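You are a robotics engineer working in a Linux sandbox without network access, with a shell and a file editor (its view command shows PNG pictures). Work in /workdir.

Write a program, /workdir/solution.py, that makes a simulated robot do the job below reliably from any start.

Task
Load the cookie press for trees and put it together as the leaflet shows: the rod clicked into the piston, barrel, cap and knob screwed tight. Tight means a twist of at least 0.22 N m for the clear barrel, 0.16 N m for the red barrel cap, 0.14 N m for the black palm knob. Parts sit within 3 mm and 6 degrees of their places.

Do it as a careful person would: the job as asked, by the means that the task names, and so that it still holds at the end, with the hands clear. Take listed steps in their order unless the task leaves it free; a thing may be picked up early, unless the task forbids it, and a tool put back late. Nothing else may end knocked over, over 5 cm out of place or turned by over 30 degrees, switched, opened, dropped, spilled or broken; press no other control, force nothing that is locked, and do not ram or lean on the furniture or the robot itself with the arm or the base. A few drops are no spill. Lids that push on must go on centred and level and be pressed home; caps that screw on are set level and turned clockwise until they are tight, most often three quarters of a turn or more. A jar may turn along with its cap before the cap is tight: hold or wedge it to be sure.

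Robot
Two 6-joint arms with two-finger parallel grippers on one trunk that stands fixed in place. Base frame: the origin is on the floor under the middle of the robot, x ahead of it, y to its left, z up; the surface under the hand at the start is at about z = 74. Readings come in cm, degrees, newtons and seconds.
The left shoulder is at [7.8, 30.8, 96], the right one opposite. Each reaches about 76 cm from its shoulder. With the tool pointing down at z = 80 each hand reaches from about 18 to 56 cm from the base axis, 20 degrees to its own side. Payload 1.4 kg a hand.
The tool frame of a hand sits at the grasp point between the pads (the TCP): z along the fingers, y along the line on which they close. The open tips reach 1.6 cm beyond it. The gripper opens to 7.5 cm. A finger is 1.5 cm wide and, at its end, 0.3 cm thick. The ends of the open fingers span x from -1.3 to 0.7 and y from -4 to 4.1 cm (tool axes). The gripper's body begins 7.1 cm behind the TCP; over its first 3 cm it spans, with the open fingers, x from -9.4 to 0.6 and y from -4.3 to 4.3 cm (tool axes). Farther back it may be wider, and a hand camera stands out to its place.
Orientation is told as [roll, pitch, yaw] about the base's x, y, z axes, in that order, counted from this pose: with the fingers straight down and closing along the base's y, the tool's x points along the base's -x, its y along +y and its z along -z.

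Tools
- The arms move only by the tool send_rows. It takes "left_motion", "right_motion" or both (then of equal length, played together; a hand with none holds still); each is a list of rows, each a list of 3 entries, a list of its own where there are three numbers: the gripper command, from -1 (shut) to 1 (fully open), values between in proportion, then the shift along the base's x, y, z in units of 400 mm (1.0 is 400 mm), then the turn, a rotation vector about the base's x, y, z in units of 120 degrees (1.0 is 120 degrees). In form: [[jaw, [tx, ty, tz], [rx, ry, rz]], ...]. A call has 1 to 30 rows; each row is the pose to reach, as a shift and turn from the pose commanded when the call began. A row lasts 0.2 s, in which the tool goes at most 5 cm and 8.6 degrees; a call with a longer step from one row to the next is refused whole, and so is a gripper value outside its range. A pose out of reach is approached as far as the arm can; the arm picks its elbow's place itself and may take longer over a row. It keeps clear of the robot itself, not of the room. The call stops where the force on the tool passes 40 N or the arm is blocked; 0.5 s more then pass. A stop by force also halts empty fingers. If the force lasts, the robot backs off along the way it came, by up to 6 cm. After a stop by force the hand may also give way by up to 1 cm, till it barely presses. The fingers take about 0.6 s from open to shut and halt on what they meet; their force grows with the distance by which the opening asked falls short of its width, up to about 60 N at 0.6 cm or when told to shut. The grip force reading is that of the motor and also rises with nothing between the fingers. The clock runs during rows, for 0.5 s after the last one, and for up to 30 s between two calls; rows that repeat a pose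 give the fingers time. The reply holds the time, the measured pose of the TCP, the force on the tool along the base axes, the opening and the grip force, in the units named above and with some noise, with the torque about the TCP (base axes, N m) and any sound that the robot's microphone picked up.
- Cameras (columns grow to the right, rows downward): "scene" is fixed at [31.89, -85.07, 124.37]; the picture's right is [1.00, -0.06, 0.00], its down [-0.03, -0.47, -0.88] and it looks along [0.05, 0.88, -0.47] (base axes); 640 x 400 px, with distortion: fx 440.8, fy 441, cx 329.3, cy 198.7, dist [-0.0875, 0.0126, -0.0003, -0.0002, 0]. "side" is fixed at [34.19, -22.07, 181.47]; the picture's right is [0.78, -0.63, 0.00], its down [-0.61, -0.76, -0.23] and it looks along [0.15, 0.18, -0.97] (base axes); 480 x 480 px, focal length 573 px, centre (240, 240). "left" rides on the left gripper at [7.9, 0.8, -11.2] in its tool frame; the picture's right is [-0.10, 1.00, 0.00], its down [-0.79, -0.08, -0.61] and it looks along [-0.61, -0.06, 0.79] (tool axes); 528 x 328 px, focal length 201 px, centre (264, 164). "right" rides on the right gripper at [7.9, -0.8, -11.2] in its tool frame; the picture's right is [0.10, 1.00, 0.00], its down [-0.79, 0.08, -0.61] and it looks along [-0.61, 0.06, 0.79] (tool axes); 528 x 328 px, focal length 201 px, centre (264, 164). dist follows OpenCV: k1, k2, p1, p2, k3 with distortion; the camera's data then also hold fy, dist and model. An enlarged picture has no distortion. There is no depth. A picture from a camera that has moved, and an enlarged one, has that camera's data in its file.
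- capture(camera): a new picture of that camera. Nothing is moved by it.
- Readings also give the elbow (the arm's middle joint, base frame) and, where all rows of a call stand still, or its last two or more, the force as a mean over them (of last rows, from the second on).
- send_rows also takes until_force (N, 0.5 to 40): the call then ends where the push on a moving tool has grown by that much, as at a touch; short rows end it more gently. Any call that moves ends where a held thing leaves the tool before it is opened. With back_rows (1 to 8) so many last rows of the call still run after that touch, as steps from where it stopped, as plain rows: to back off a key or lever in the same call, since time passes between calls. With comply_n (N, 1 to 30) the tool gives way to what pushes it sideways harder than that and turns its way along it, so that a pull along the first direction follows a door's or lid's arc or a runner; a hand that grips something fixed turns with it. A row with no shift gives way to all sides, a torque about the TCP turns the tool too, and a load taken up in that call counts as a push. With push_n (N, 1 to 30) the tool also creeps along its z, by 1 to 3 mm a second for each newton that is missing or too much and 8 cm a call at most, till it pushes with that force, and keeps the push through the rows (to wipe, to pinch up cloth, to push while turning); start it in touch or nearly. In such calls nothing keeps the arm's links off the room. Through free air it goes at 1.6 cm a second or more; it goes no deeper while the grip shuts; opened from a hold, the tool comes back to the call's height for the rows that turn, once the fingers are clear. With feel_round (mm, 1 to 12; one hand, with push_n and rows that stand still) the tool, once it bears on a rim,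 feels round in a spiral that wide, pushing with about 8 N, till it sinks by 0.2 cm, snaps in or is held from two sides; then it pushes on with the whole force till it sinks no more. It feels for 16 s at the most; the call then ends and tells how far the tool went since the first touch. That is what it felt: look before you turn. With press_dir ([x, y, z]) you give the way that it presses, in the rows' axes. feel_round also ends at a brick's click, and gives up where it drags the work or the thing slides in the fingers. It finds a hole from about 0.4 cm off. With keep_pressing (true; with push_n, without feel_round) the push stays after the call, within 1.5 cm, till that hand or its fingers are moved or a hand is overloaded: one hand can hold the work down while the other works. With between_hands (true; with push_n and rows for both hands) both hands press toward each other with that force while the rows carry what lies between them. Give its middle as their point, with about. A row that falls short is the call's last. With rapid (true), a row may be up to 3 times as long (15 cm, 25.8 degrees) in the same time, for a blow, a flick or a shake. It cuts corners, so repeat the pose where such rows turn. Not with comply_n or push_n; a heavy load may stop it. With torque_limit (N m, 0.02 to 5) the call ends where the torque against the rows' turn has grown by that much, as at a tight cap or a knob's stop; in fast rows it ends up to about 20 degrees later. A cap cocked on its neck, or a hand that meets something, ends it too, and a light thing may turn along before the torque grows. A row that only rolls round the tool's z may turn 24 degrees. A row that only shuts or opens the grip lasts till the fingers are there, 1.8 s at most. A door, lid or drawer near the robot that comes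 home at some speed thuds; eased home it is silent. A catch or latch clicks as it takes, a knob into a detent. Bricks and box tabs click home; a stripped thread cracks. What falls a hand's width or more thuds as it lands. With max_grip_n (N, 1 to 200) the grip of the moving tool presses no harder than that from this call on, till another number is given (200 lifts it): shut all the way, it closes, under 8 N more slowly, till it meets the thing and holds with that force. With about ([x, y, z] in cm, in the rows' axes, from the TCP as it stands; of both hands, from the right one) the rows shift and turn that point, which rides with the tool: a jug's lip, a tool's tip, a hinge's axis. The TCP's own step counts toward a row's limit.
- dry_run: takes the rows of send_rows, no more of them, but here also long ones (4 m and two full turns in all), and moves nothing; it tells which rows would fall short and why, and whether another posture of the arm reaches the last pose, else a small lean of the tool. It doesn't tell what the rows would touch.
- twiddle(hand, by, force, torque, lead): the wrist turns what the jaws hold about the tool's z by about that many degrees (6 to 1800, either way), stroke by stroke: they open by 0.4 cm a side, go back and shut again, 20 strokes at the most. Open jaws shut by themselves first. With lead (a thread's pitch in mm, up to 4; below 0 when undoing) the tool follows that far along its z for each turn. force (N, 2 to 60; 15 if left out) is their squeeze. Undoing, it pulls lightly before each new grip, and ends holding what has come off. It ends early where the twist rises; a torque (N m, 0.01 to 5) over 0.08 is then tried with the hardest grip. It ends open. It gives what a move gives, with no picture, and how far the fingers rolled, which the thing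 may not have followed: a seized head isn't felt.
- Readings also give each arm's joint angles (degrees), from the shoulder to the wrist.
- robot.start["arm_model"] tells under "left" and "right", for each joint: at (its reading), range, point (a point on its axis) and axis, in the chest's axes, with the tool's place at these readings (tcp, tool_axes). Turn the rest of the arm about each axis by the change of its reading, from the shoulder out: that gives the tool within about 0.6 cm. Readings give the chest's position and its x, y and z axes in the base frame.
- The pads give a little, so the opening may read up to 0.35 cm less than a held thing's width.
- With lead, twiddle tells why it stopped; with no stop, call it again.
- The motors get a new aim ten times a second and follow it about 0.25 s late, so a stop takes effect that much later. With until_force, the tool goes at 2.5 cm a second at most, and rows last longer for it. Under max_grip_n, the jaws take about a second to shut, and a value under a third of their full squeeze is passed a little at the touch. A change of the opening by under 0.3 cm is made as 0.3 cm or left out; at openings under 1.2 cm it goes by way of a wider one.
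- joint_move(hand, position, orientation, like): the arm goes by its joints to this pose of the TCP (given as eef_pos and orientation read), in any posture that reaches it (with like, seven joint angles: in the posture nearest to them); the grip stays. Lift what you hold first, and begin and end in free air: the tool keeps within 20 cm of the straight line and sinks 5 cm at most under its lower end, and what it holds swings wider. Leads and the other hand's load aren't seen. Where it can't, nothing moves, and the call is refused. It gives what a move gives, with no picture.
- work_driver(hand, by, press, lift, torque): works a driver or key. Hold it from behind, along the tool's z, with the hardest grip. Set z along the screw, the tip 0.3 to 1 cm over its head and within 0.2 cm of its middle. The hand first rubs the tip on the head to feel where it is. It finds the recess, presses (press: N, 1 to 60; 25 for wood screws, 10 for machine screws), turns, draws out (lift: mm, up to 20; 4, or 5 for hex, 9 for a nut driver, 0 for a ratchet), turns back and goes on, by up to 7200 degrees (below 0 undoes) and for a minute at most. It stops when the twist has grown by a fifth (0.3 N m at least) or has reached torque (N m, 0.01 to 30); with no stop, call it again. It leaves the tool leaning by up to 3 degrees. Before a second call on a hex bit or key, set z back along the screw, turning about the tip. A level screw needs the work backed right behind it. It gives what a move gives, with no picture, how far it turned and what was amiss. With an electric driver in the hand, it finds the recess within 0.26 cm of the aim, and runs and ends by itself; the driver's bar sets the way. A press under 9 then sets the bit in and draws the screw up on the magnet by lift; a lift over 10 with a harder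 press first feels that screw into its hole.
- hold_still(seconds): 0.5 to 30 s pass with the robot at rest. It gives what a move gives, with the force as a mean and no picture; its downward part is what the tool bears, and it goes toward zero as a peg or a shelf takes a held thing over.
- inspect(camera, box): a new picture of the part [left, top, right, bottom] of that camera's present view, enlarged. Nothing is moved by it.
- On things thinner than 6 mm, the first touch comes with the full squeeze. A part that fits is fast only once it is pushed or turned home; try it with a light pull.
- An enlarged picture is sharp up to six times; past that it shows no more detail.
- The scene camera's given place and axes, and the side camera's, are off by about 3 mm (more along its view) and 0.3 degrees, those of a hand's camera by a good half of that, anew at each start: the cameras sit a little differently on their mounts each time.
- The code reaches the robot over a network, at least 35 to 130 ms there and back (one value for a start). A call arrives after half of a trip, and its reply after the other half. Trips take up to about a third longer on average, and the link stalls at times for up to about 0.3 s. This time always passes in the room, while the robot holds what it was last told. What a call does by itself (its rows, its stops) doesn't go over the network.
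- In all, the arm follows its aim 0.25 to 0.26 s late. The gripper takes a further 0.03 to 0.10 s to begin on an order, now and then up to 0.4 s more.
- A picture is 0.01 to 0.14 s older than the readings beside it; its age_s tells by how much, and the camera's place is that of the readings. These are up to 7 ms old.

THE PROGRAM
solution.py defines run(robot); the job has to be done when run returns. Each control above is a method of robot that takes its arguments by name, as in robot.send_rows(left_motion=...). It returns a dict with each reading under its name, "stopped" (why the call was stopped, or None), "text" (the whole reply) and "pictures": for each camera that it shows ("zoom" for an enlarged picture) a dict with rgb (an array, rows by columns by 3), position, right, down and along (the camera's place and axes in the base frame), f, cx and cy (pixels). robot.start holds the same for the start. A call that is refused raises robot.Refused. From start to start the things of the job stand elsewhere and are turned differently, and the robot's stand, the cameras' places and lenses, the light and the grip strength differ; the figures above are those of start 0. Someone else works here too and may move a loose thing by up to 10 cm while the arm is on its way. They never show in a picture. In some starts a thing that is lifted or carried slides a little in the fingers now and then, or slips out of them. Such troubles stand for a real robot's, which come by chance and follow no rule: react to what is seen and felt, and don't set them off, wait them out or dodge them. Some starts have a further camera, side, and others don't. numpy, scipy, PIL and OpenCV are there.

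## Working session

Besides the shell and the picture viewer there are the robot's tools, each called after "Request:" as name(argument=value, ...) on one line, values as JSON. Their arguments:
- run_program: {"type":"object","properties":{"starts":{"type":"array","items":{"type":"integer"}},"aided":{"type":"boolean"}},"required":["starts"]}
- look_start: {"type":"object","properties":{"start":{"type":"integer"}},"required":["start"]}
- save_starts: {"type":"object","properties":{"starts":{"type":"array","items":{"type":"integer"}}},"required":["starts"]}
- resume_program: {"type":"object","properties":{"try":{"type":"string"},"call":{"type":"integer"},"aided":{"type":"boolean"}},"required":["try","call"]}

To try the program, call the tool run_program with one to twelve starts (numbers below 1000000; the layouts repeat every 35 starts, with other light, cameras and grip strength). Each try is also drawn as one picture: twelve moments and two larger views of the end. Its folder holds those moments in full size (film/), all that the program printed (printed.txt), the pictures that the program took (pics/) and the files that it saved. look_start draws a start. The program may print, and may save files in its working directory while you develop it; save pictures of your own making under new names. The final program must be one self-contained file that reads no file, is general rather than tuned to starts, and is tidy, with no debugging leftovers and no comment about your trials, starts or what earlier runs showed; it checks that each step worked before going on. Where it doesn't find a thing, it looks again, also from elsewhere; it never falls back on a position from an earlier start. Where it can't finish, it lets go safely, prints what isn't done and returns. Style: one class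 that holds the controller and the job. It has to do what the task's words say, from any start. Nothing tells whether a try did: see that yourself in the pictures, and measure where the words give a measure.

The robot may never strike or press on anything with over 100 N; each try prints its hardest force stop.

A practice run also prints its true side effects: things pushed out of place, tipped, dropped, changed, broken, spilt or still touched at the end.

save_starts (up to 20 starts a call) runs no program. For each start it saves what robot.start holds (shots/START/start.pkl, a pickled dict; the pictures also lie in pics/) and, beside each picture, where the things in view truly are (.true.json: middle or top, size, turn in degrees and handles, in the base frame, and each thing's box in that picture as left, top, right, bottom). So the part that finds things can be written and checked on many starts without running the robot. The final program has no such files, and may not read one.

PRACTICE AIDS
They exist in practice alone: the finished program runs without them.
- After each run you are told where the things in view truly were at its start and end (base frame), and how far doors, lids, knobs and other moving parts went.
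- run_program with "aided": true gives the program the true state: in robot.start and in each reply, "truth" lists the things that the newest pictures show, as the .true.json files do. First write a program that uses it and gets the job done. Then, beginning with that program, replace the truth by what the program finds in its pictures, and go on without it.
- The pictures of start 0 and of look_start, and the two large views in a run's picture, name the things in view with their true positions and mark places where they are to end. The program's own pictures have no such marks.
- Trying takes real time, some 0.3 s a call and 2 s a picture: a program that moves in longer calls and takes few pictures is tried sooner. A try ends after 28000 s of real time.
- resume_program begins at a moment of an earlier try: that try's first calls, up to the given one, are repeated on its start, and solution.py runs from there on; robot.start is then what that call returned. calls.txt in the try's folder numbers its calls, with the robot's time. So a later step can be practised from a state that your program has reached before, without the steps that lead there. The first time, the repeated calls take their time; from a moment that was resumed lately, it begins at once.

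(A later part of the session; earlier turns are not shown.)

```bash
cd /workdir && grep -n "STEP 3" -A 62 runs/055_start68/log.txt | grep -v STALE | cut -c1-210
```

```text
162:STEP 3 screw the barrel tight t90 wall 3
163-  @85 scene leaflet sup 0.89 sur 0 m0.9 sh1.0 d[0.   0.01 0.  ] r[-0.   -0.01 -0.02] leaflet c[ 74.87 -13.42  87.31] tilt 60.0 true [76.6, -13.4, 87.3] tilt 0 yaw -97.0 0.03s
164-  @85 scene heart sup 0.88 sur 1 m1.0 sh1.0 d[ 0.03  0.01 -0.  ] r[-0.01 -0.02 -0.02] heart c[34.31  7.13 76.34] tilt 0.2 true [34.0, 7.5, 76.3] tilt 0 yaw -90.0 0.03s
165-  @85 scene dough sup 0.88 sur 0 m1.0 sh1.0 d[ 0.  0. -0.] r[-0.02  0.    0.01] dough c[63.64 21.76 77.79] tilt 0.0 true [63.4, 22.1, 77.8] tilt 0 yaw -30.0 0.03s
166-  @85 scene barrel sup 0.86 sur 1 m1.0 sh1.0 d[ 0.02 -0.01 -0.01] r[-0.01  0.01 -0.02] barrel c[26.4   1.81 76.56] tilt 90.2 true [26.1, 2.2, 76.6] tilt 90 yaw -133.0 0.03s
167-  @85 scene star sup 0.82 sur 1 m1.0 sh1.0 d[ 0.04  0.02 -0.  ] r[-0.01  0.01 -0.02] star c[34.32 24.14 76.35] tilt 0.2 true [34.0, 24.5, 76.3] tilt 0 yaw -90.0 0.08s
168-  @85 scene cap sup 0.79 sur 1 m1.0 sh1.0 d[-0.01 -0.01 -0.  ] r[0.03 0.01 0.01] cap c[42.77 -2.07 75.05] tilt 0.0 true [42.4, -1.7, 75.0] tilt 0 yaw 150.0 0.03s
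169-  @85 scene holder sup 0.92 sur 0 m0.9 sh0.8 d[-0.01 -0.01  0.  ] r[-0. -0. -0.] holder c[ 50.32 -27.39  75.51] tilt 0.2 0.03s
170-  @85 scene collar sup 0.77 sur 0 m1.0 sh1.0 d[-0.02 -0.02  0.  ] r[ 0.01  0.01 -0.02] collar c[ 52.62 -23.93  75.2 ] tilt 0.0 true [52.3, -23.5, 75.2] tilt 0 yaw -108.0 0.03s
171-  @85 scene coaster sup 0.76 sur 0 m1.0 sh1.0 d[ 0.   -0.01  0.  ] r[ 0.01 -0.03 -0.03] coaster c[49.27 19.56 74.39] tilt 0.2 true [49.0, 20.0, 74.3] tilt 0 yaw -90.0 0.08s
172-  @85 scene knob sup 0.70 sur 1 m1.0 sh1.0 d[ 0.01  0.   -0.01] r[0.03 0.01 0.02] knob c[56.37 -9.56 75.4 ] tilt 0.2 true [56.0, -9.2, 75.4] tilt 0 yaw 63.0 0.03s
173-  @85 scene rod sup 0.79 sur 0 m1.0 sh0.8 d[ 0.02  0.01 -0.01] r[-0.01  0.03 -0.  ] rod c[ 50.42 -27.35  80.07] tilt 0.1 true [50.0, -27.0, 80.1] tilt 0 yaw -90.0 0.03s
174-  @85 scene ring sup 0.71 sur 2 m1.0 sh0.7 d[-0.1  -0.07  0.02] r[ 0.04  0.04 -0.  ] ring c[32.75 -8.33 75.36] tilt 0.3 true [32.6, -7.9, 75.3] tilt 0 yaw -110.0 0.03s
175-FETCH barrel
176-TAKE barrel left merit 8.3 tool z [-0.15 -0.33 -0.93]
177-#86 t92 send l n2 j0.88 d[0. 0. 0.]  p [32.55, -7.49, 80.34] F [-0.5, -0.2, 0.0] T [0.01, -0.05, -0.05] w 7.06 g 0.0  
178-#87 t95 send l n10 j0.88 d[-5.06 11.95  1.57]  p [27.63, 4.33, 82.42] F [0.6, 0.5, -0.1] T [0.03, 0.0, -0.02] w 7.06 g 0.0  
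179-  @88 left  heart sup 0.89 sur 2 m1.0 sh1.0 d[0.23 0.12 0.08] r[ 0.16 -0.29  0.17] heart c[34.32  7.15 76.34] tilt 0.2 true [34.0, 7.5, 76.3] tilt 0 yaw -90.0 0.08s
180-  @88 left  barrel sup 0.84 sur 3 m1.0 sh1.0 d[0.01 0.02 0.14] r[-0.09  0.21  0.21] barrel c[26.42  1.86 76.57] tilt 90.2 true [26.1, 2.2, 76.6] tilt 90 yaw -133.0 0.04s
181-  @88 left  knob sup 0.74 sur 4 m0.8 sh1.0 d[ 0.02  0.02 -0.16] r[ 0.15  0.29 -0.12] knob c[56.4  -9.55 75.4 ] tilt 0.2 true [56.0, -9.2, 75.4] tilt 0 yaw 63.0 0.08s
182-  @88 left  ring sup 0.62 sur 5 m1.0 sh0.8 d[0.1  0.1  0.04] r[-0.01 -0.01  0.05] ring c[32.82 -8.22 75.38] tilt 0.2 true [32.6, -7.9, 75.3] tilt 0 yaw -110.0 0.03s
183-  @88 left  disc sup 0.34 sur 32 m1.0 sh0.5 REJECT d[-0.06 -0.02  0.32] r[-0.37  0.2  -0.1 ] disc c[32.88 -8.15 75.57] tilt 2.0 true [32.6, -7.9, 75.3] tilt 0 yaw -59.0 0.03s
184-  @88 left  cap sup 0.77 sur 2 m1.0 sh0.4 d[-0.04  0.01 -0.02] r[ 0.07 -0.   -0.01] cap c[42.76 -2.05 75.05] tilt 0.1 true [42.4, -1.7, 75.0] tilt 0 yaw 150.0 0.05s
185-  @89 left  barrel sup 0.79 sur 1 m1.0 sh1.0 d[-0.    0.    0.03] r[0.02 0.02 0.04] barrel c[26.4   1.87 76.57] tilt 90.1 true [26.1, 2.2, 76.6] tilt 90 yaw -133.0 0.10s
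186-  @90 scene barrel sup 0.91 sur 6 m1.0 sh0.6 d[ 0.07 -0.05 -0.02] r[ 0.04 -0.06  0.06] barrel c[26.46  1.85 76.57] tilt 90.1 true [26.1, 2.2, 76.6] tilt 90 yaw -133.0 0.09s
187-#91 t98 send l n4 j0.88 d[ 0.34  0.15 -4.36]  p [27.83, 4.56, 78.06] F [0.2, 0.1, 1.6] T [0.01, 0.0, 0.03] w 7.06 g 0.0  
188-  @92 left  barrel sup 0.77 sur 1 m1.0 sh1.0 d[-0.01 -0.04  0.06] r[-0.07  0.01  0.03] barrel c[26.45  1.84 76.57] tilt 90.1 true [26.1, 2.2, 76.6] tilt 90 yaw -133.0 0.09s
189-#93 t99 send l n4 j0.88 d[ 0.18 -0.21 -1.23]  p [27.99, 4.45, 76.84] F [-0.7, 1.0, 1.6] T [0.05, -0.02, -0.02] w 7.06 g 0.1  
190-#94 t100 send l n2 j0.88 d[ 0.07 -0.19  0.07]  p [28.04, 4.32, 76.8] F [0.1, -0.7, -0.7] T [0.02, -0.02, 0.0] w 7.06 g 0.1  
191-#95 t102 send l n2 j-1.00 d[0. 0. 0.] {'max_grip_n': 35} p [28.02, 4.27, 76.77] F [0.1, -1.1, 0.7] T [0.02, -0.05, 0.0] w 5.05 g 33.3  
192-#96 t104 send l n5 j-1.00 d[ 0.04 -0.    5.04]  p [27.94, 4.39, 81.37] F [0.1, -0.5, -2.1] T [-0.02, -0.03, 0.03] w 5.05 g 32.8  
193-  @97 left  barrel sup 0.74 sur 1 m0.9 sh0.8 d[-0.08  0.02  0.06] r[-0.35  0.38 -0.16] barrel c[26.28  1.86 81.17] tilt 90.6 true [26.0, 2.3, 81.1] tilt 90 yaw 23.0 0.10s
194-#98 t109 send l n25 j-1.00 d[  5.17 -12.13   4.73]  p [33.14, -7.55, 86.13] F [-0.1, -0.7, 0.2] T [0.08, 0.06, -0.01] w 5.02 g 29.9  
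195-  @99 left  barrel sup 0.17 sur 4 m0.5 sh0.8 REJECT d[ 0.   -0.   -0.08] r[-0.05 -0.25  0.  ] barrel c[32.87 -7.95 84.04] tilt 1.7 true [35.7, -11.7, 84.7] tilt 127 yaw 151.0 0.08s
196-  @100 left  barrel sup 0.36 sur 13 m0.5 sh0.8 REJECT d[ 0.7  -0.98  1.2 ] r[-0.08  0.28  0.02] barrel c[32.81 -7.99 83.98] tilt 1.7 true [35.7, -11.7, 84.6] tilt 127 yaw 151.0 0.09s
197-TROUBLE the barrel is not seen in the left hand | check_load:1530 < bring:1621 < insert:1888 < set_on_thread:2180 < screw_on:2227
198-#101 t111 send r n2 j1.00 d[0. 0. 0.]  p [25.98, -37.81, 106.5] F [1.2, 0.1, -0.2] T [-0.01, 0.01, -0.03] w 7.46 g 0.0  
199-  @102 scene leaflet sup 0.89 sur 0 m0.9 sh1.0 d[-0.01  0.02  0.01] r[-0.01 -0.01 -0.01] leaflet c[ 74.9  -13.44  87.32] tilt 60.0 true [76.6, -13.4, 87.3] tilt 0 yaw -97.0 0.03s
200-  @102 scene heart sup 0.89 sur 0 m1.0 sh1.0 d[-0.    0.01 -0.  ] r[-0.01 -0.01 -0.02] heart c[34.35  7.12 76.34] tilt 0.2 true [34.0, 7.5, 76.3] tilt 0 yaw -90.0 0.03s
201-  @102 scene dough sup 0.86 sur 0 m1.0 sh1.0 d[ 0. -0. -0.] r[-0.01 -0.    0.  ] dough c[63.7  21.75 77.79] tilt 0.0 true [63.4, 22.1, 77.8] tilt 0 yaw -30.0 0.03s
202-  @102 scene star sup 0.82 sur 0 m1.0 sh1.0 d[ 0.01  0.01 -0.  ] r[-0.02  0.01 -0.05] star c[34.37 24.16 76.34] tilt 0.2 true [34.0, 24.5, 76.3] tilt 0 yaw -90.0 0.07s
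203-  @102 scene holder sup 0.93 sur 0 m0.9 sh0.8 d[-0.   -0.01 -0.  ] r[-0.    0.   -0.01] holder c[ 50.33 -27.4   75.51] tilt 0.2 0.03s
204-  @102 scene collar sup 0.78 sur 0 m1.0 sh1.0 d[-0.01 -0.01 -0.  ] r[ 0.01  0.01 -0.01] collar c[ 52.63 -23.94  75.2 ] tilt 0.0 true [52.3, -23.5, 75.2] tilt 0 yaw -108.0 0.03s
205-  @102 scene cap sup 0.78 sur 1 m1.0 sh1.0 d[ 0.01 -0.02 -0.  ] r[0.02 0.01 0.01] cap c[42.78 -2.07 75.05] tilt 0.1 true [42.4, -1.7, 75.0] tilt 0 yaw 150.0 0.03s
206-  @102 scene coaster sup 0.77 sur 0 m1.0 sh1.0 d[0.   0.01 0.  ] r[ 0.01 -0.02 -0.03] coaster c[49.32 19.57 74.39] tilt 0.3 true [49.0, 20.0, 74.3] tilt 0 yaw -90.0 0.07s
207-  @102 scene knob sup 0.71 sur 1 m1.0 sh1.0 d[ 0.01  0.   -0.  ] r[0.03 0.01 0.01] knob c[56.41 -9.6  75.39] tilt 0.2 true [56.0, -9.2, 75.4] tilt 0 yaw 63.0 0.03s
208-  @102 scene piston sup 0.70 sur 0 m0.9 sh1.0 d[ 0.04 -0.   -0.  ] r[ 0.   -0.02  0.04] piston c[ 42.94 -39.23  75.11] tilt 0.2 true [42.6, -38.8, 75.1] tilt 0 yaw -165.0 0.03s
209-  @102 scene rod sup 0.80 sur 0 m1.0 sh0.8 d[-0.01  0.01 -0.01] r[-0.01  0.03  0.02] rod c[ 50.42 -27.35  80.06] tilt 0.1 true [50.0, -27.0, 80.1] tilt 0 yaw -90.0 0.03s
210-  @102 scene ring sup 0.69 sur 2 m1.0 sh0.9 d[-0.03 -0.01  0.02] r[0.05 0.03 0.  ] ring c[32.83 -8.25 75.41] tilt 0.2 true [32.6, -7.9, 75.3] tilt 0 yaw -110.0 0.03s
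211-FETCH barrel
212-#103 t113 send l n3 j-1.00 d[ 0.07 -0.19  0.07]  p [33.18, -7.89, 86.07] F [0.1, -0.5, -0.8] T [0.06, 0.03, 0.0] w 5.02 g 30.9  
213-  @104 left  barrel sup 0.39 sur 7 m0.5 sh0.8 REJECT d[ 0.34 -0.64  0.97] r[ 0.29 -0.32 -0.02] barrel c[32.98 -8.36 83.94] tilt 0.5 true [35.1, -12.5, 84.7] tilt 125 yaw 145.0 0.09s
214-  @105 left  barrel sup 0.40 sur 3 m0.5 sh0.8 REJECT d[ 0.25 -0.45  1.06] r[ 0.89  0.46 -0.01] barrel c[32.97 -8.33 83.91] tilt 0.5 true [35.1, -12.4, 84.7] tilt 125 yaw 145.0 0.09s
215-TROUBLE the barrel is not seen in the left hand | check_load:1530 < bring:1621 < insert:1888 < set_on_thread:2180 < screw_on:2227
216-#106 t114 send l n2 j-1.00 d[ 0.12 -0.06 -0.33]  p [33.11, -7.92, 85.58] F [-2.2, 2.2, 0.2] T [0.01, -0.02, -0.02] w 5.02 g 30.2  
217-#107 t115 send r n2 j1.00 d[0. 0. 0.]  p [25.98, -37.81, 106.5] F [0.3, 0.8, 0.5] T [-0.01, 0.04, 0.02] w 7.46 g 0.1  
218-  @108 scene leaflet sup 0.89 sur 0 m0.9 sh1.0 d[-0.01  0.02  0.01] r[-0.01 -0.01 -0.01] leaflet c[ 74.9  -13.44  87.32] tilt 60.0 true [76.6, -13.4, 87.3] tilt 0 yaw -97.0 0.03s
219-  @108 scene heart sup 0.87 sur 1 m1.0 sh1.0 d[ 0.02 -0.01 -0.  ] r[0.   0.02 0.01] heart c[34.37  7.1  76.34] tilt 0.2 true [34.0, 7.5, 76.3] tilt 0 yaw -90.0 0.03s
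220-  @108 scene dough sup 0.86 sur 0 m1.0 sh1.0 d[ 0. -0. -0.] r[-0.01 -0.01 -0.  ] dough c[63.71 21.75 77.79] tilt 0.0 true [63.4, 22.1, 77.8] tilt 0 yaw -30.0 0.03s
221-  @108 scene star sup 0.82 sur 0 m1.0 sh1.0 d[ 0.  0. -0.] r[-0.02  0.01 -0.05] star c[34.37 24.15 76.34] tilt 0.2 true [34.0, 24.5, 76.3] tilt 0 yaw -90.0 0.08s
222-  @108 scene holder sup 0.93 sur 0 m0.9 sh0.8 d[ 0.   -0.01 -0.  ] r[-0.    0.01 -0.01] holder c[ 50.33 -27.42  75.51] tilt 0.2 0.03s
223-  @108 scene cap sup 0.79 sur 1 m1.0 sh1.0 d[ 0.01 -0.02 -0.  ] r[0.01 0.01 0.01] cap c[42.79 -2.09 75.05] tilt 0.1 true [42.4, -1.7, 75.0] tilt 0 yaw 150.0 0.03s
224-  @108 scene collar sup 0.77 sur 0 m1.0 sh1.0 d[-0.   -0.01 -0.  ] r[ 0.01  0.01 -0.01] collar c[ 52.63 -23.96  75.2 ] tilt 0.1 true [52.3, -23.5, 75.2] tilt 0 yaw -108.0 0.03s
```

```bash
cd /workdir && grep -n "STEP 3" -A 110 runs/055_start52/log.txt | grep -v "STALE\|leaflet\|coaster\|star \|heart\|holder\|collar\|knob\| rod \| cap \|piston\|dough" | cut -c1-230
```

```text
154:STEP 3 screw the barrel tight t95 wall 3
157-  @93 scene barrel sup 0.87 sur 1 m1.0 sh1.0 d[-0.    0.03 -0.  ] r[-0.02 -0.01 -0.01] barrel c[59.1  30.44 76.55] tilt 89.9 true [59.4, 30.2, 76.6] tilt 90 yaw 117.0 0.04s
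163-  @93 scene ring sup 0.77 sur 1 m1.0 sh0.6 d[0.01 0.09 0.01] r[-0. -0. -0.] ring c[28.87 -3.04 75.33] tilt 0.3 true [29.3, -3.5, 75.3] tilt 0 yaw 156.0 0.02s
165-FETCH barrel
166-TAKE barrel left merit 8.0 tool z [ 0.13 -0.5  -0.86]
167-#94 t97 send l n2 j0.88 d[0. 0. 0.]  p [28.65, -4.26, 80.31] F [0.6, -0.3, -0.4] T [0.0, 0.01, 0.02] w 7.07 g 0.0  
168-#95 t103 send l n24 j0.88 d[28.63 30.7   5.87]  p [57.27, 26.44, 86.51] F [-3.0, -0.5, 0.9] T [0.06, 0.02, 0.02] w 7.07 g 0.0  
169-#96 t104 send l n4 j0.88 d[ 1.39  6.58 -3.9 ]  p [58.74, 33.0, 82.79] F [4.7, 0.9, 0.0] T [0.0, 0.04, 0.03] w 7.07 g 0.1  
174-  @97 left  barrel sup 0.06 sur 0 m0.7 sh1.0 REJECT d[-0.02  0.05 -0.02] r[-0.04  0.03  0.06] barrel c[59.11 30.47 76.55] tilt 89.9 true [65.3, 36.9, 76.6] tilt 90 yaw 150.0 0.03s
175-  @98 left  barrel sup 0.04 sur 1 m0.9 sh1.0 REJECT d[ 0.04 -0.08  0.03] r[ 0.04 -0.05 -0.22] barrel c[59.11 30.47 76.55] tilt 89.9 true [65.3, 36.9, 76.6] tilt 90 yaw 150.0 0.09s
176-  @99 left  barrel sup 0.08 sur 3 m1.0 sh1.0 REJECT d[0.03 0.65 0.05] r[0.42 0.2  2.02] barrel c[59.11 30.47 76.55] tilt 89.9 true [65.3, 36.9, 76.6] tilt 90 yaw 150.0 0.10s
177-FORGET barrel lose
178-  @100 left  barrel sup 0.83 sur 8 m1.0 sh0.7 d[ 0.98 -0.74 -0.1 ] r[-0.01  0.13 14.56] barrel c[65.01 37.01 76.56] tilt 90.0 true [65.3, 36.9, 76.6] tilt 90 yaw 150.0 0.09s
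179-TROUBLE the barrel has been moved | take:1572 < take:95 < take:10 < fetch:1784 < fetch:126 < insert:1887 < set_on_thread:2180 < screw_on:2227
180-#101 t108 send l n2 j0.88 d[-0.2  -0.06  0.15]  p [58.37, 32.83, 82.29] F [2.6, 1.1, -1.0] T [-0.02, 0.03, 0.02] w 7.07 g 0.1  
181-#102 t109 send r n2 j1.00 d[0. 0. 0.]  p [26.58, -38.66, 106.56] F [0.8, -0.4, 0.1] T [0.02, 0.02, -0.01] w 7.45 g 0.1  
182-#103 t110 send l n2 j1.00 d[0. 0. 0.]  p [58.34, 32.82, 82.29] F [-0.3, -0.3, 0.1] T [0.04, 0.02, 0.0] w 7.48 g 0.0  
188-  @104 scene barrel sup 0.83 sur 0 m1.0 sh0.9 d[-0.01 -0.01 -0.01] r[-0.07  0.05 -0.09] barrel c[65.   37.03 76.55] tilt 90.0 true [65.3, 36.9, 76.6] tilt 90 yaw 150.0 0.03s
192-  @104 scene ring sup 0.79 sur 0 m1.0 sh0.9 d[-0.  0.  0.] r[-0.06  0.01  0.  ] ring c[28.88 -3.03 75.35] tilt 0.4 true [29.3, -3.5, 75.3] tilt 0 yaw 156.0 0.03s
196-FETCH barrel
197-TAKE barrel left merit 9.0 tool z [-0.36 -0.61 -0.71]
198-#105 t121 send l n2 j0.88 d[0. 0. 0.]  p [58.41, 32.8, 82.38] F [-6.6, -2.5, -0.1] T [-0.01, -0.03, 0.0] w 7.07 g 0.0  
199-#106 t125 send l n18 j0.88 d[5.69 1.8  0.15]  p [64.37, 34.71, 83.41] F [-0.3, -0.6, 1.2] T [-0.04, 0.03, 0.0] w 7.07 g 0.1  
200-  @107 left  barrel sup 0.80 sur 1 m0.9 sh1.0 d[-0.15  0.01 -0.21] r[-0.13  0.29  0.18] barrel c[65.   37.03 76.55] tilt 90.0 true [65.3, 36.9, 76.6] tilt 90 yaw 150.0 0.10s
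201-  @108 left  barrel sup 0.79 sur 5 m0.9 sh1.0 d[ 0.07 -0.07  0.04] r[ 0.01  0.01 -0.1 ] barrel c[65.07 37.   76.56] tilt 90.0 true [65.3, 36.9, 76.6] tilt 90 yaw 150.0 0.09s
202-  @109 scene barrel sup 0.86 sur 4 m1.0 sh1.0 d[-0.09  0.03 -0.02] r[-0.08  0.06  0.18] barrel c[65.12 36.93 76.55] tilt 89.9 true [65.3, 36.9, 76.6] tilt 90 yaw 150.0 0.11s
203-#110 t127 send l n4 j0.88 d[-0.17 -0.31 -4.71]  p [64.04, 34.54, 78.38] F [-5.7, 1.0, 1.4] T [-0.02, -0.04, 0.01] w 7.07 g 0.1  
204-  @111 left  barrel sup 0.80 sur 1 m0.9 sh1.0 d[ 0.02 -0.03 -0.04] r[ 0.03  0.01 -0.19] barrel c[65.13 36.93 76.55] tilt 89.9 true [65.3, 36.9, 76.6] tilt 90 yaw 150.0 0.09s
205-#112 t129 send l n4 j0.88 d[ 0.1  -0.11 -1.06]  p [64.24, 34.43, 77.44] F [-3.0, 0.5, 0.0] T [0.03, -0.01, 0.05] w 7.07 g 0.2  
206-#113 t130 send l n2 j0.88 d[-0.19  0.09 -0.03]  p [63.72, 34.47, 76.66] F [1.8, 0.2, -1.2] T [0.0, 0.04, 0.02] w 7.07 g 0.1  
207-#114 t131 send l n2 j0.88 d[0.34 0.05 0.76]  p [64.18, 34.47, 77.29] F [1.5, -0.2, -0.9] T [-0.04, -0.01, 0.01] w 7.07 g 0.1  
208-#115 t132 send l n2 j0.88 d[-0.12  0.05  0.13]  p [63.95, 34.55, 77.54] F [-1.6, 0.6, -0.7] T [0.03, 0.01, 0.02] w 7.07 g 0.0  
209-#116 t134 send l n2 j-1.00 d[0. 0. 0.] {'max_grip_n': 35} p [63.98, 34.53, 77.57] F [-0.2, 0.1, 0.5] T [0.02, 0.0, 0.01] w 5.07 g 32.0  
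210-#117 t135 send l n5 j-1.00 d[0.   0.02 5.  ]  p [63.75, 34.53, 82.0] F [-0.5, 0.3, -2.5] T [-0.04, -0.02, 0.03] w 5.07 g 31.7  
211-  @118 left  barrel sup 0.73 sur 1 m0.4 sh1.0 d[-0.01  0.1  -0.1 ] r[-0.06  1.38 -0.24] barrel c[64.77 37.12 81.05] tilt 88.8 true [64.9, 37.0, 81.0] tilt 89 yaw -50.0 0.10s
212-SETDOWN barrel left [34. 12. 74.] [0. 0. 1.]
213-#119 t145 send l n26 j-1.00 d[-28.06 -22.96  11.  ]  p [36.2, 11.56, 93.46] F [1.3, -2.9, -1.0] T [0.02, -0.03, 0.03] w 5.07 g 31.4  
214-#120 t147 send l n5 j-1.00 d[-2.32 -0.58 -7.85]  p [33.88, 10.94, 85.96] F [-1.1, -1.1, 0.0] T [0.01, 0.06, 0.02] w 5.07 g 31.9  
215-  @121 left  barrel sup 0.72 sur 30 m1.0 sh1.0 REJECT d[ 0.03 -0.15 -0.04] r[-0.95 -0.06  1.74] barrel c[34.4  11.59 83.11] tilt 1.5 true [34.7, 11.3, 83.1] tilt 2 yaw 65.0 0.09s
216-  @122 left  barrel sup 0.83 sur 8 m1.0 sh1.0 d[ 0.02 -0.14 -0.04] r[-0.95 -0.09  0.67] barrel c[34.4  11.52 83.06] tilt 2.4 true [34.7, 11.3, 83.1] tilt 2 yaw 65.0 0.10s
217-#123 t149 send l n4 j-1.00 d[-0.48  0.37 -3.3 ]  p [33.18, 11.25, 82.51] F [-0.2, 4.6, -0.1] T [0.01, 0.04, 0.01] w 5.07 g 31.0  
218-  @124 left  barrel sup 0.84 sur 4 m0.9 sh1.0 d[ 0.04 -0.02 -0.01] r[-0.08 -0.34  0.01] barrel c[33.85 12.02 79.61] tilt 0.2 true [34.2, 11.9, 79.6] tilt 0 yaw 67.0 0.10s
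219-#125 t150 send l n4 j-1.00 d[ 0.14 -0.02 -0.85]  p [33.28, 11.28, 81.89] F [-1.1, 1.8, 0.0] T [-0.07, 0.04, 0.01] w 5.07 g 31.2  
220-#126 t152 send l n3 j-1.00 d[-0.03 -0.15 -0.33]  p [33.29, 11.23, 81.89] F [-1.9, 2.4, 2.0] T [-0.07, 0.06, 0.05] w 5.07 g 31.0  
221-#127 t153 send l n2 j-1.00 d[-0.14  0.01  0.28]  p [33.29, 11.22, 81.91] F [1.6, -2.0, -0.7] T [-0.04, 0.06, 0.04] w 5.07 g 30.9  
222-#128 t154 send l n2 j0.89 d[0. 0. 0.]  p [33.29, 11.22, 81.9] F [-0.4, 0.4, -0.3] T [-0.05, -0.03, -0.04] w 7.07 g 0.0  
223-#129 t156 send l n6 j0.89 d[0.04 0.03 7.64]  p [33.24, 11.31, 89.3] F [0.7, 0.5, 0.7] T [0.01, 0.02, 0.0] w 7.07 g 0.1  
224-  @130 left  barrel sup 0.90 sur 1 m0.9 sh1.0 d[-0.05 -0.17  0.01] r[-0.2  -0.07  0.02] barrel c[33.95 12.06 79.  ] tilt 0.0 true [34.2, 11.8, 79.0] tilt 0 yaw 67.0 0.09s
225-TAKE barrel left merit 10.9 tool z [ 0.56 -0.43 -0.71]
226-#131 t157 send l n2 j0.88 d[0. 0. 0.]  p [33.25, 11.32, 89.29] F [-0.2, 0.6, -1.1] T [-0.04, -0.02, -0.03] w 7.07 g 0.0  
227-#132 t162 send l n20 j0.88 d[ 0.6   0.02 -1.58]  p [33.91, 11.04, 88.21] F [0.2, 0.5, 1.7] T [0.08, 0.03, -0.01] w 7.07 g 0.0  
234-  @133 left  ring sup 0.76 sur 2 m1.0 sh0.9 d[-0.04 -0.07  0.05] r[-0.09  0.01  0.01] ring c[28.91 -3.08 75.38] tilt 0.3 true [29.3, -3.5, 75.3] tilt 0 yaw 156.0 0.03s
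235-  @133 left  barrel sup 0.88 sur 2 m1.0 sh0.6 d[0.02 0.09 0.01] r[-0.06  0.03 -0.  ] barrel c[33.98 12.13 79.01] tilt 0.1 true [34.2, 11.8, 79.0] tilt 0 yaw 67.0 0.07s
237-  @134 left  barrel sup 0.93 sur 1 m1.0 sh0.7 d[-0.04  0.04  0.01] r[0.03 0.1  0.01] barrel c[33.95 12.16 79.01] tilt 0.1 true [34.2, 11.8, 79.0] tilt 0 yaw 67.0 0.07s
238-  @135 scene barrel sup 0.84 sur 2 m1.0 sh1.0 d[ 0.01 -0.06 -0.01] r[-0.13  0.01  0.  ] barrel c[33.96 12.14 78.99] tilt 0.1 true [34.2, 11.8, 79.0] tilt 0 yaw 67.0 0.09s
239-#136 t165 send l n4 j0.88 d[-0.24  0.45 -4.6 ]  p [33.64, 11.59, 83.51] F [-0.3, -0.7, 2.9] T [0.02, 0.03, -0.06] w 7.07 g 0.1  
240-  @137 left  barrel sup 0.84 sur 1 m1.0 sh1.0 d[-0.04 -0.    0.  ] r[ 0.09  0.07 -0.04] barrel c[33.96 12.13 78.99] tilt 0.1 true [34.2, 11.8, 79.0] tilt 0 yaw 67.0 0.09s
241-#138 t166 send l n4 j0.88 d[ 0.01 -0.11 -1.08]  p [33.79, 11.64, 82.4] F [1.6, -2.0, 0.5] T [0.04, 0.07, 0.02] w 7.07 g 0.1  
242-#139 t167 send l n2 j0.88 d[-0.12 -0.15  0.13]  p [33.58, 11.48, 82.35] F [0.5, -0.1, 0.5] T [0.0, -0.02, 0.0] w 7.07 g 0.0  
243-#140 t169 send l n2 j-1.00 d[0. 0. 0.] {'max_grip_n': 35} p [33.55, 11.48, 82.35] F [0.2, 0.0, 0.2] T [0.0, -0.03, -0.01] w 5.03 g 32.6  
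244-#141 t171 send l n5 j-1.00 d[ 0.07 -0.01  5.  ]  p [33.2, 11.71, 86.84] F [0.3, -0.5, -2.0] T [-0.01, -0.03, 0.0] w 5.03 g 32.5  
245-  @142 left  barrel sup 0.85 sur 1 m1.0 sh0.8 d[-0.07 -0.04 -0.07] r[ 0.08  0.22 -0.03] barrel c[33.45 12.37 83.53] tilt 1.4 true [33.7, 12.1, 83.5] tilt 1 yaw 67.0 0.08s
246-#143 t174 send l n13 j-1.00 d[ -4.5  -15.37   0.55]  p [29.15, -3.79, 87.85] F [-0.6, -0.7, 0.6] T [0.05, 0.05, 0.0] w 5.03 g 31.8  
247-  @144 left  barrel sup 0.88 sur 0 m1.0 sh0.8 d[ 0.01  0.   -0.  ] r[-0.01  0.08 -0.  ] barrel c[29.23 -3.3  84.57] tilt 0.8 true [29.7, -3.5, 84.6] tilt 1 yaw 7.0 0.08s
248-  @145 scene ring sup 0.86 sur 8 m1.0 sh0.7 d[ 0.02 -0.16 -0.03] r[-0.06 -0.06 -0.  ] ring c[28.94 -3.26 75.35] tilt 0.3 true [29.3, -3.5, 75.3] tilt 0 yaw 156.0 0.06s
249-#146 t176 send l n3 j-1.00 d[-0.5  -1.43 -1.57]  p [28.48, -5.14, 86.2] F [2.6, -0.5, -1.3] T [0.02, 0.06, -0.08] w 5.03 g 31.9  
250-#147 t177 send l n5 j-1.00 d[ 0.08 -0.17 -1.13]  p [28.65, -5.34, 85.13] F [0.6, 0.1, -0.5] T [0.0, 0.0, 0.0] w 5.03 g 31.7  
251-#148 t179 send l n5 j-1.00 d[-1.51  2.66 -3.04]  p [28.45, -5.08, 84.79] F [0.7, -0.4, 6.3] T [-0.09, 0.06, 0.02] w 5.03 g 31.8  
253-#149 t180 send l n3 j-1.00 d[ 1.21 -2.24  2.57]  p [28.53, -5.14, 84.94] F [0.0, 0.8, -0.6] T [-0.01, 0.03, -0.02] w 5.03 g 32.1  
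254-SOUND miss 0.11 sigma 0.13 barrel c[28.71 -4.45 81.54] tilt 0.5 true [29.1, -4.8, 81.6] tilt 0 yaw 7.0 ring c[28.94 -3.26 75.35] tilt 0.3 true [29.3, -3.5, 75.3] tilt 0 yaw 156.0
255-SOUNDED barrel c[28.75 -4.54 81.63] tilt 0.3 true [29.1, -4.8, 81.6] tilt 0 yaw 7.0 ring c[28.94 -3.25 75.35] tilt 0.3 true [29.3, -3.5, 75.3] tilt 0 yaw 156.0
256-#150 t181 send l n3 j-1.00 d[ 0.01 -0.11  1.32]  p [28.18, -4.79, 85.47] F [1.6, -1.7, -1.4] T [-0.06, 0.03, -0.01] w 5.03 g 32.1  
257-  @151 scene barrel sup 0.76 sur 1 m1.0 sh0.7 d[ 0.05 -0.07  0.01] r[-0.26 -0.13 -0.07] barrel c[28.39 -4.16 82.18] tilt 1.4 true [28.7, -4.4, 82.1] tilt 2 yaw 7.0 0.09s
258-#152 t183 send l n3 j-1.00 d[0.53 0.98 0.36]  p [28.79, -4.06, 85.95] F [0.6, -1.5, 0.1] T [0.03, 0.03, 0.05] w 5.03 g 32.2  
259-  @153 left  barrel sup 0.89 sur 0 m1.0 sh0.8 d[0. 0. 0.] r[0.09 0.04 0.  ] barrel c[28.98 -3.6  82.72] tilt 0.6 true [29.2, -3.8, 82.6] tilt 1 yaw 7.0 0.09s
260-  @154 left  ring sup 0.62 sur 2 m1.0 sh0.7 d[ 0.09 -0.09  0.07] r[-0.36 -0.12 -0.05] ring c[28.95 -3.25 75.35] tilt 0.2 true [29.3, -3.5, 75.3] tilt 0 yaw 156.0 0.07s
261-  @155 scene barrel sup 0.75 sur 4 m1.0 sh0.7 d[-0.04 -0.07 -0.  ] r[-0.45  0.02 -0.06] barrel c[28.89 -3.56 82.64] tilt 0.5 true [29.2, -3.8, 82.6] tilt 1 yaw 7.0 0.08s
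262-  @156 scene ring sup 0.88 sur 1 m1.0 sh0.8 d[ 0.01 -0.02 -0.  ] r[-0.05 -0.04  0.  ] ring c[28.93 -3.28 75.35] tilt 0.2 true [29.3, -3.5, 75.3] tilt 0 yaw 156.0 0.07s
263-#157 t184 send l n2 j-1.00 d[ 0.07  0.31 -0.5 ]  p [28.88, -3.7, 85.67] F [1.3, -0.5, -0.8] T [0.04, -0.01, 0.01] w 5.03 g 31.9  
264-#158 t186 send l n2 j-1.00 d[-0.1  -0.19 -0.14]  p [28.81, -3.82, 85.5] F [0.4, -1.5, -2.3] T [-0.03, -0.05, 0.02] w 5.03 g 31.6  
```

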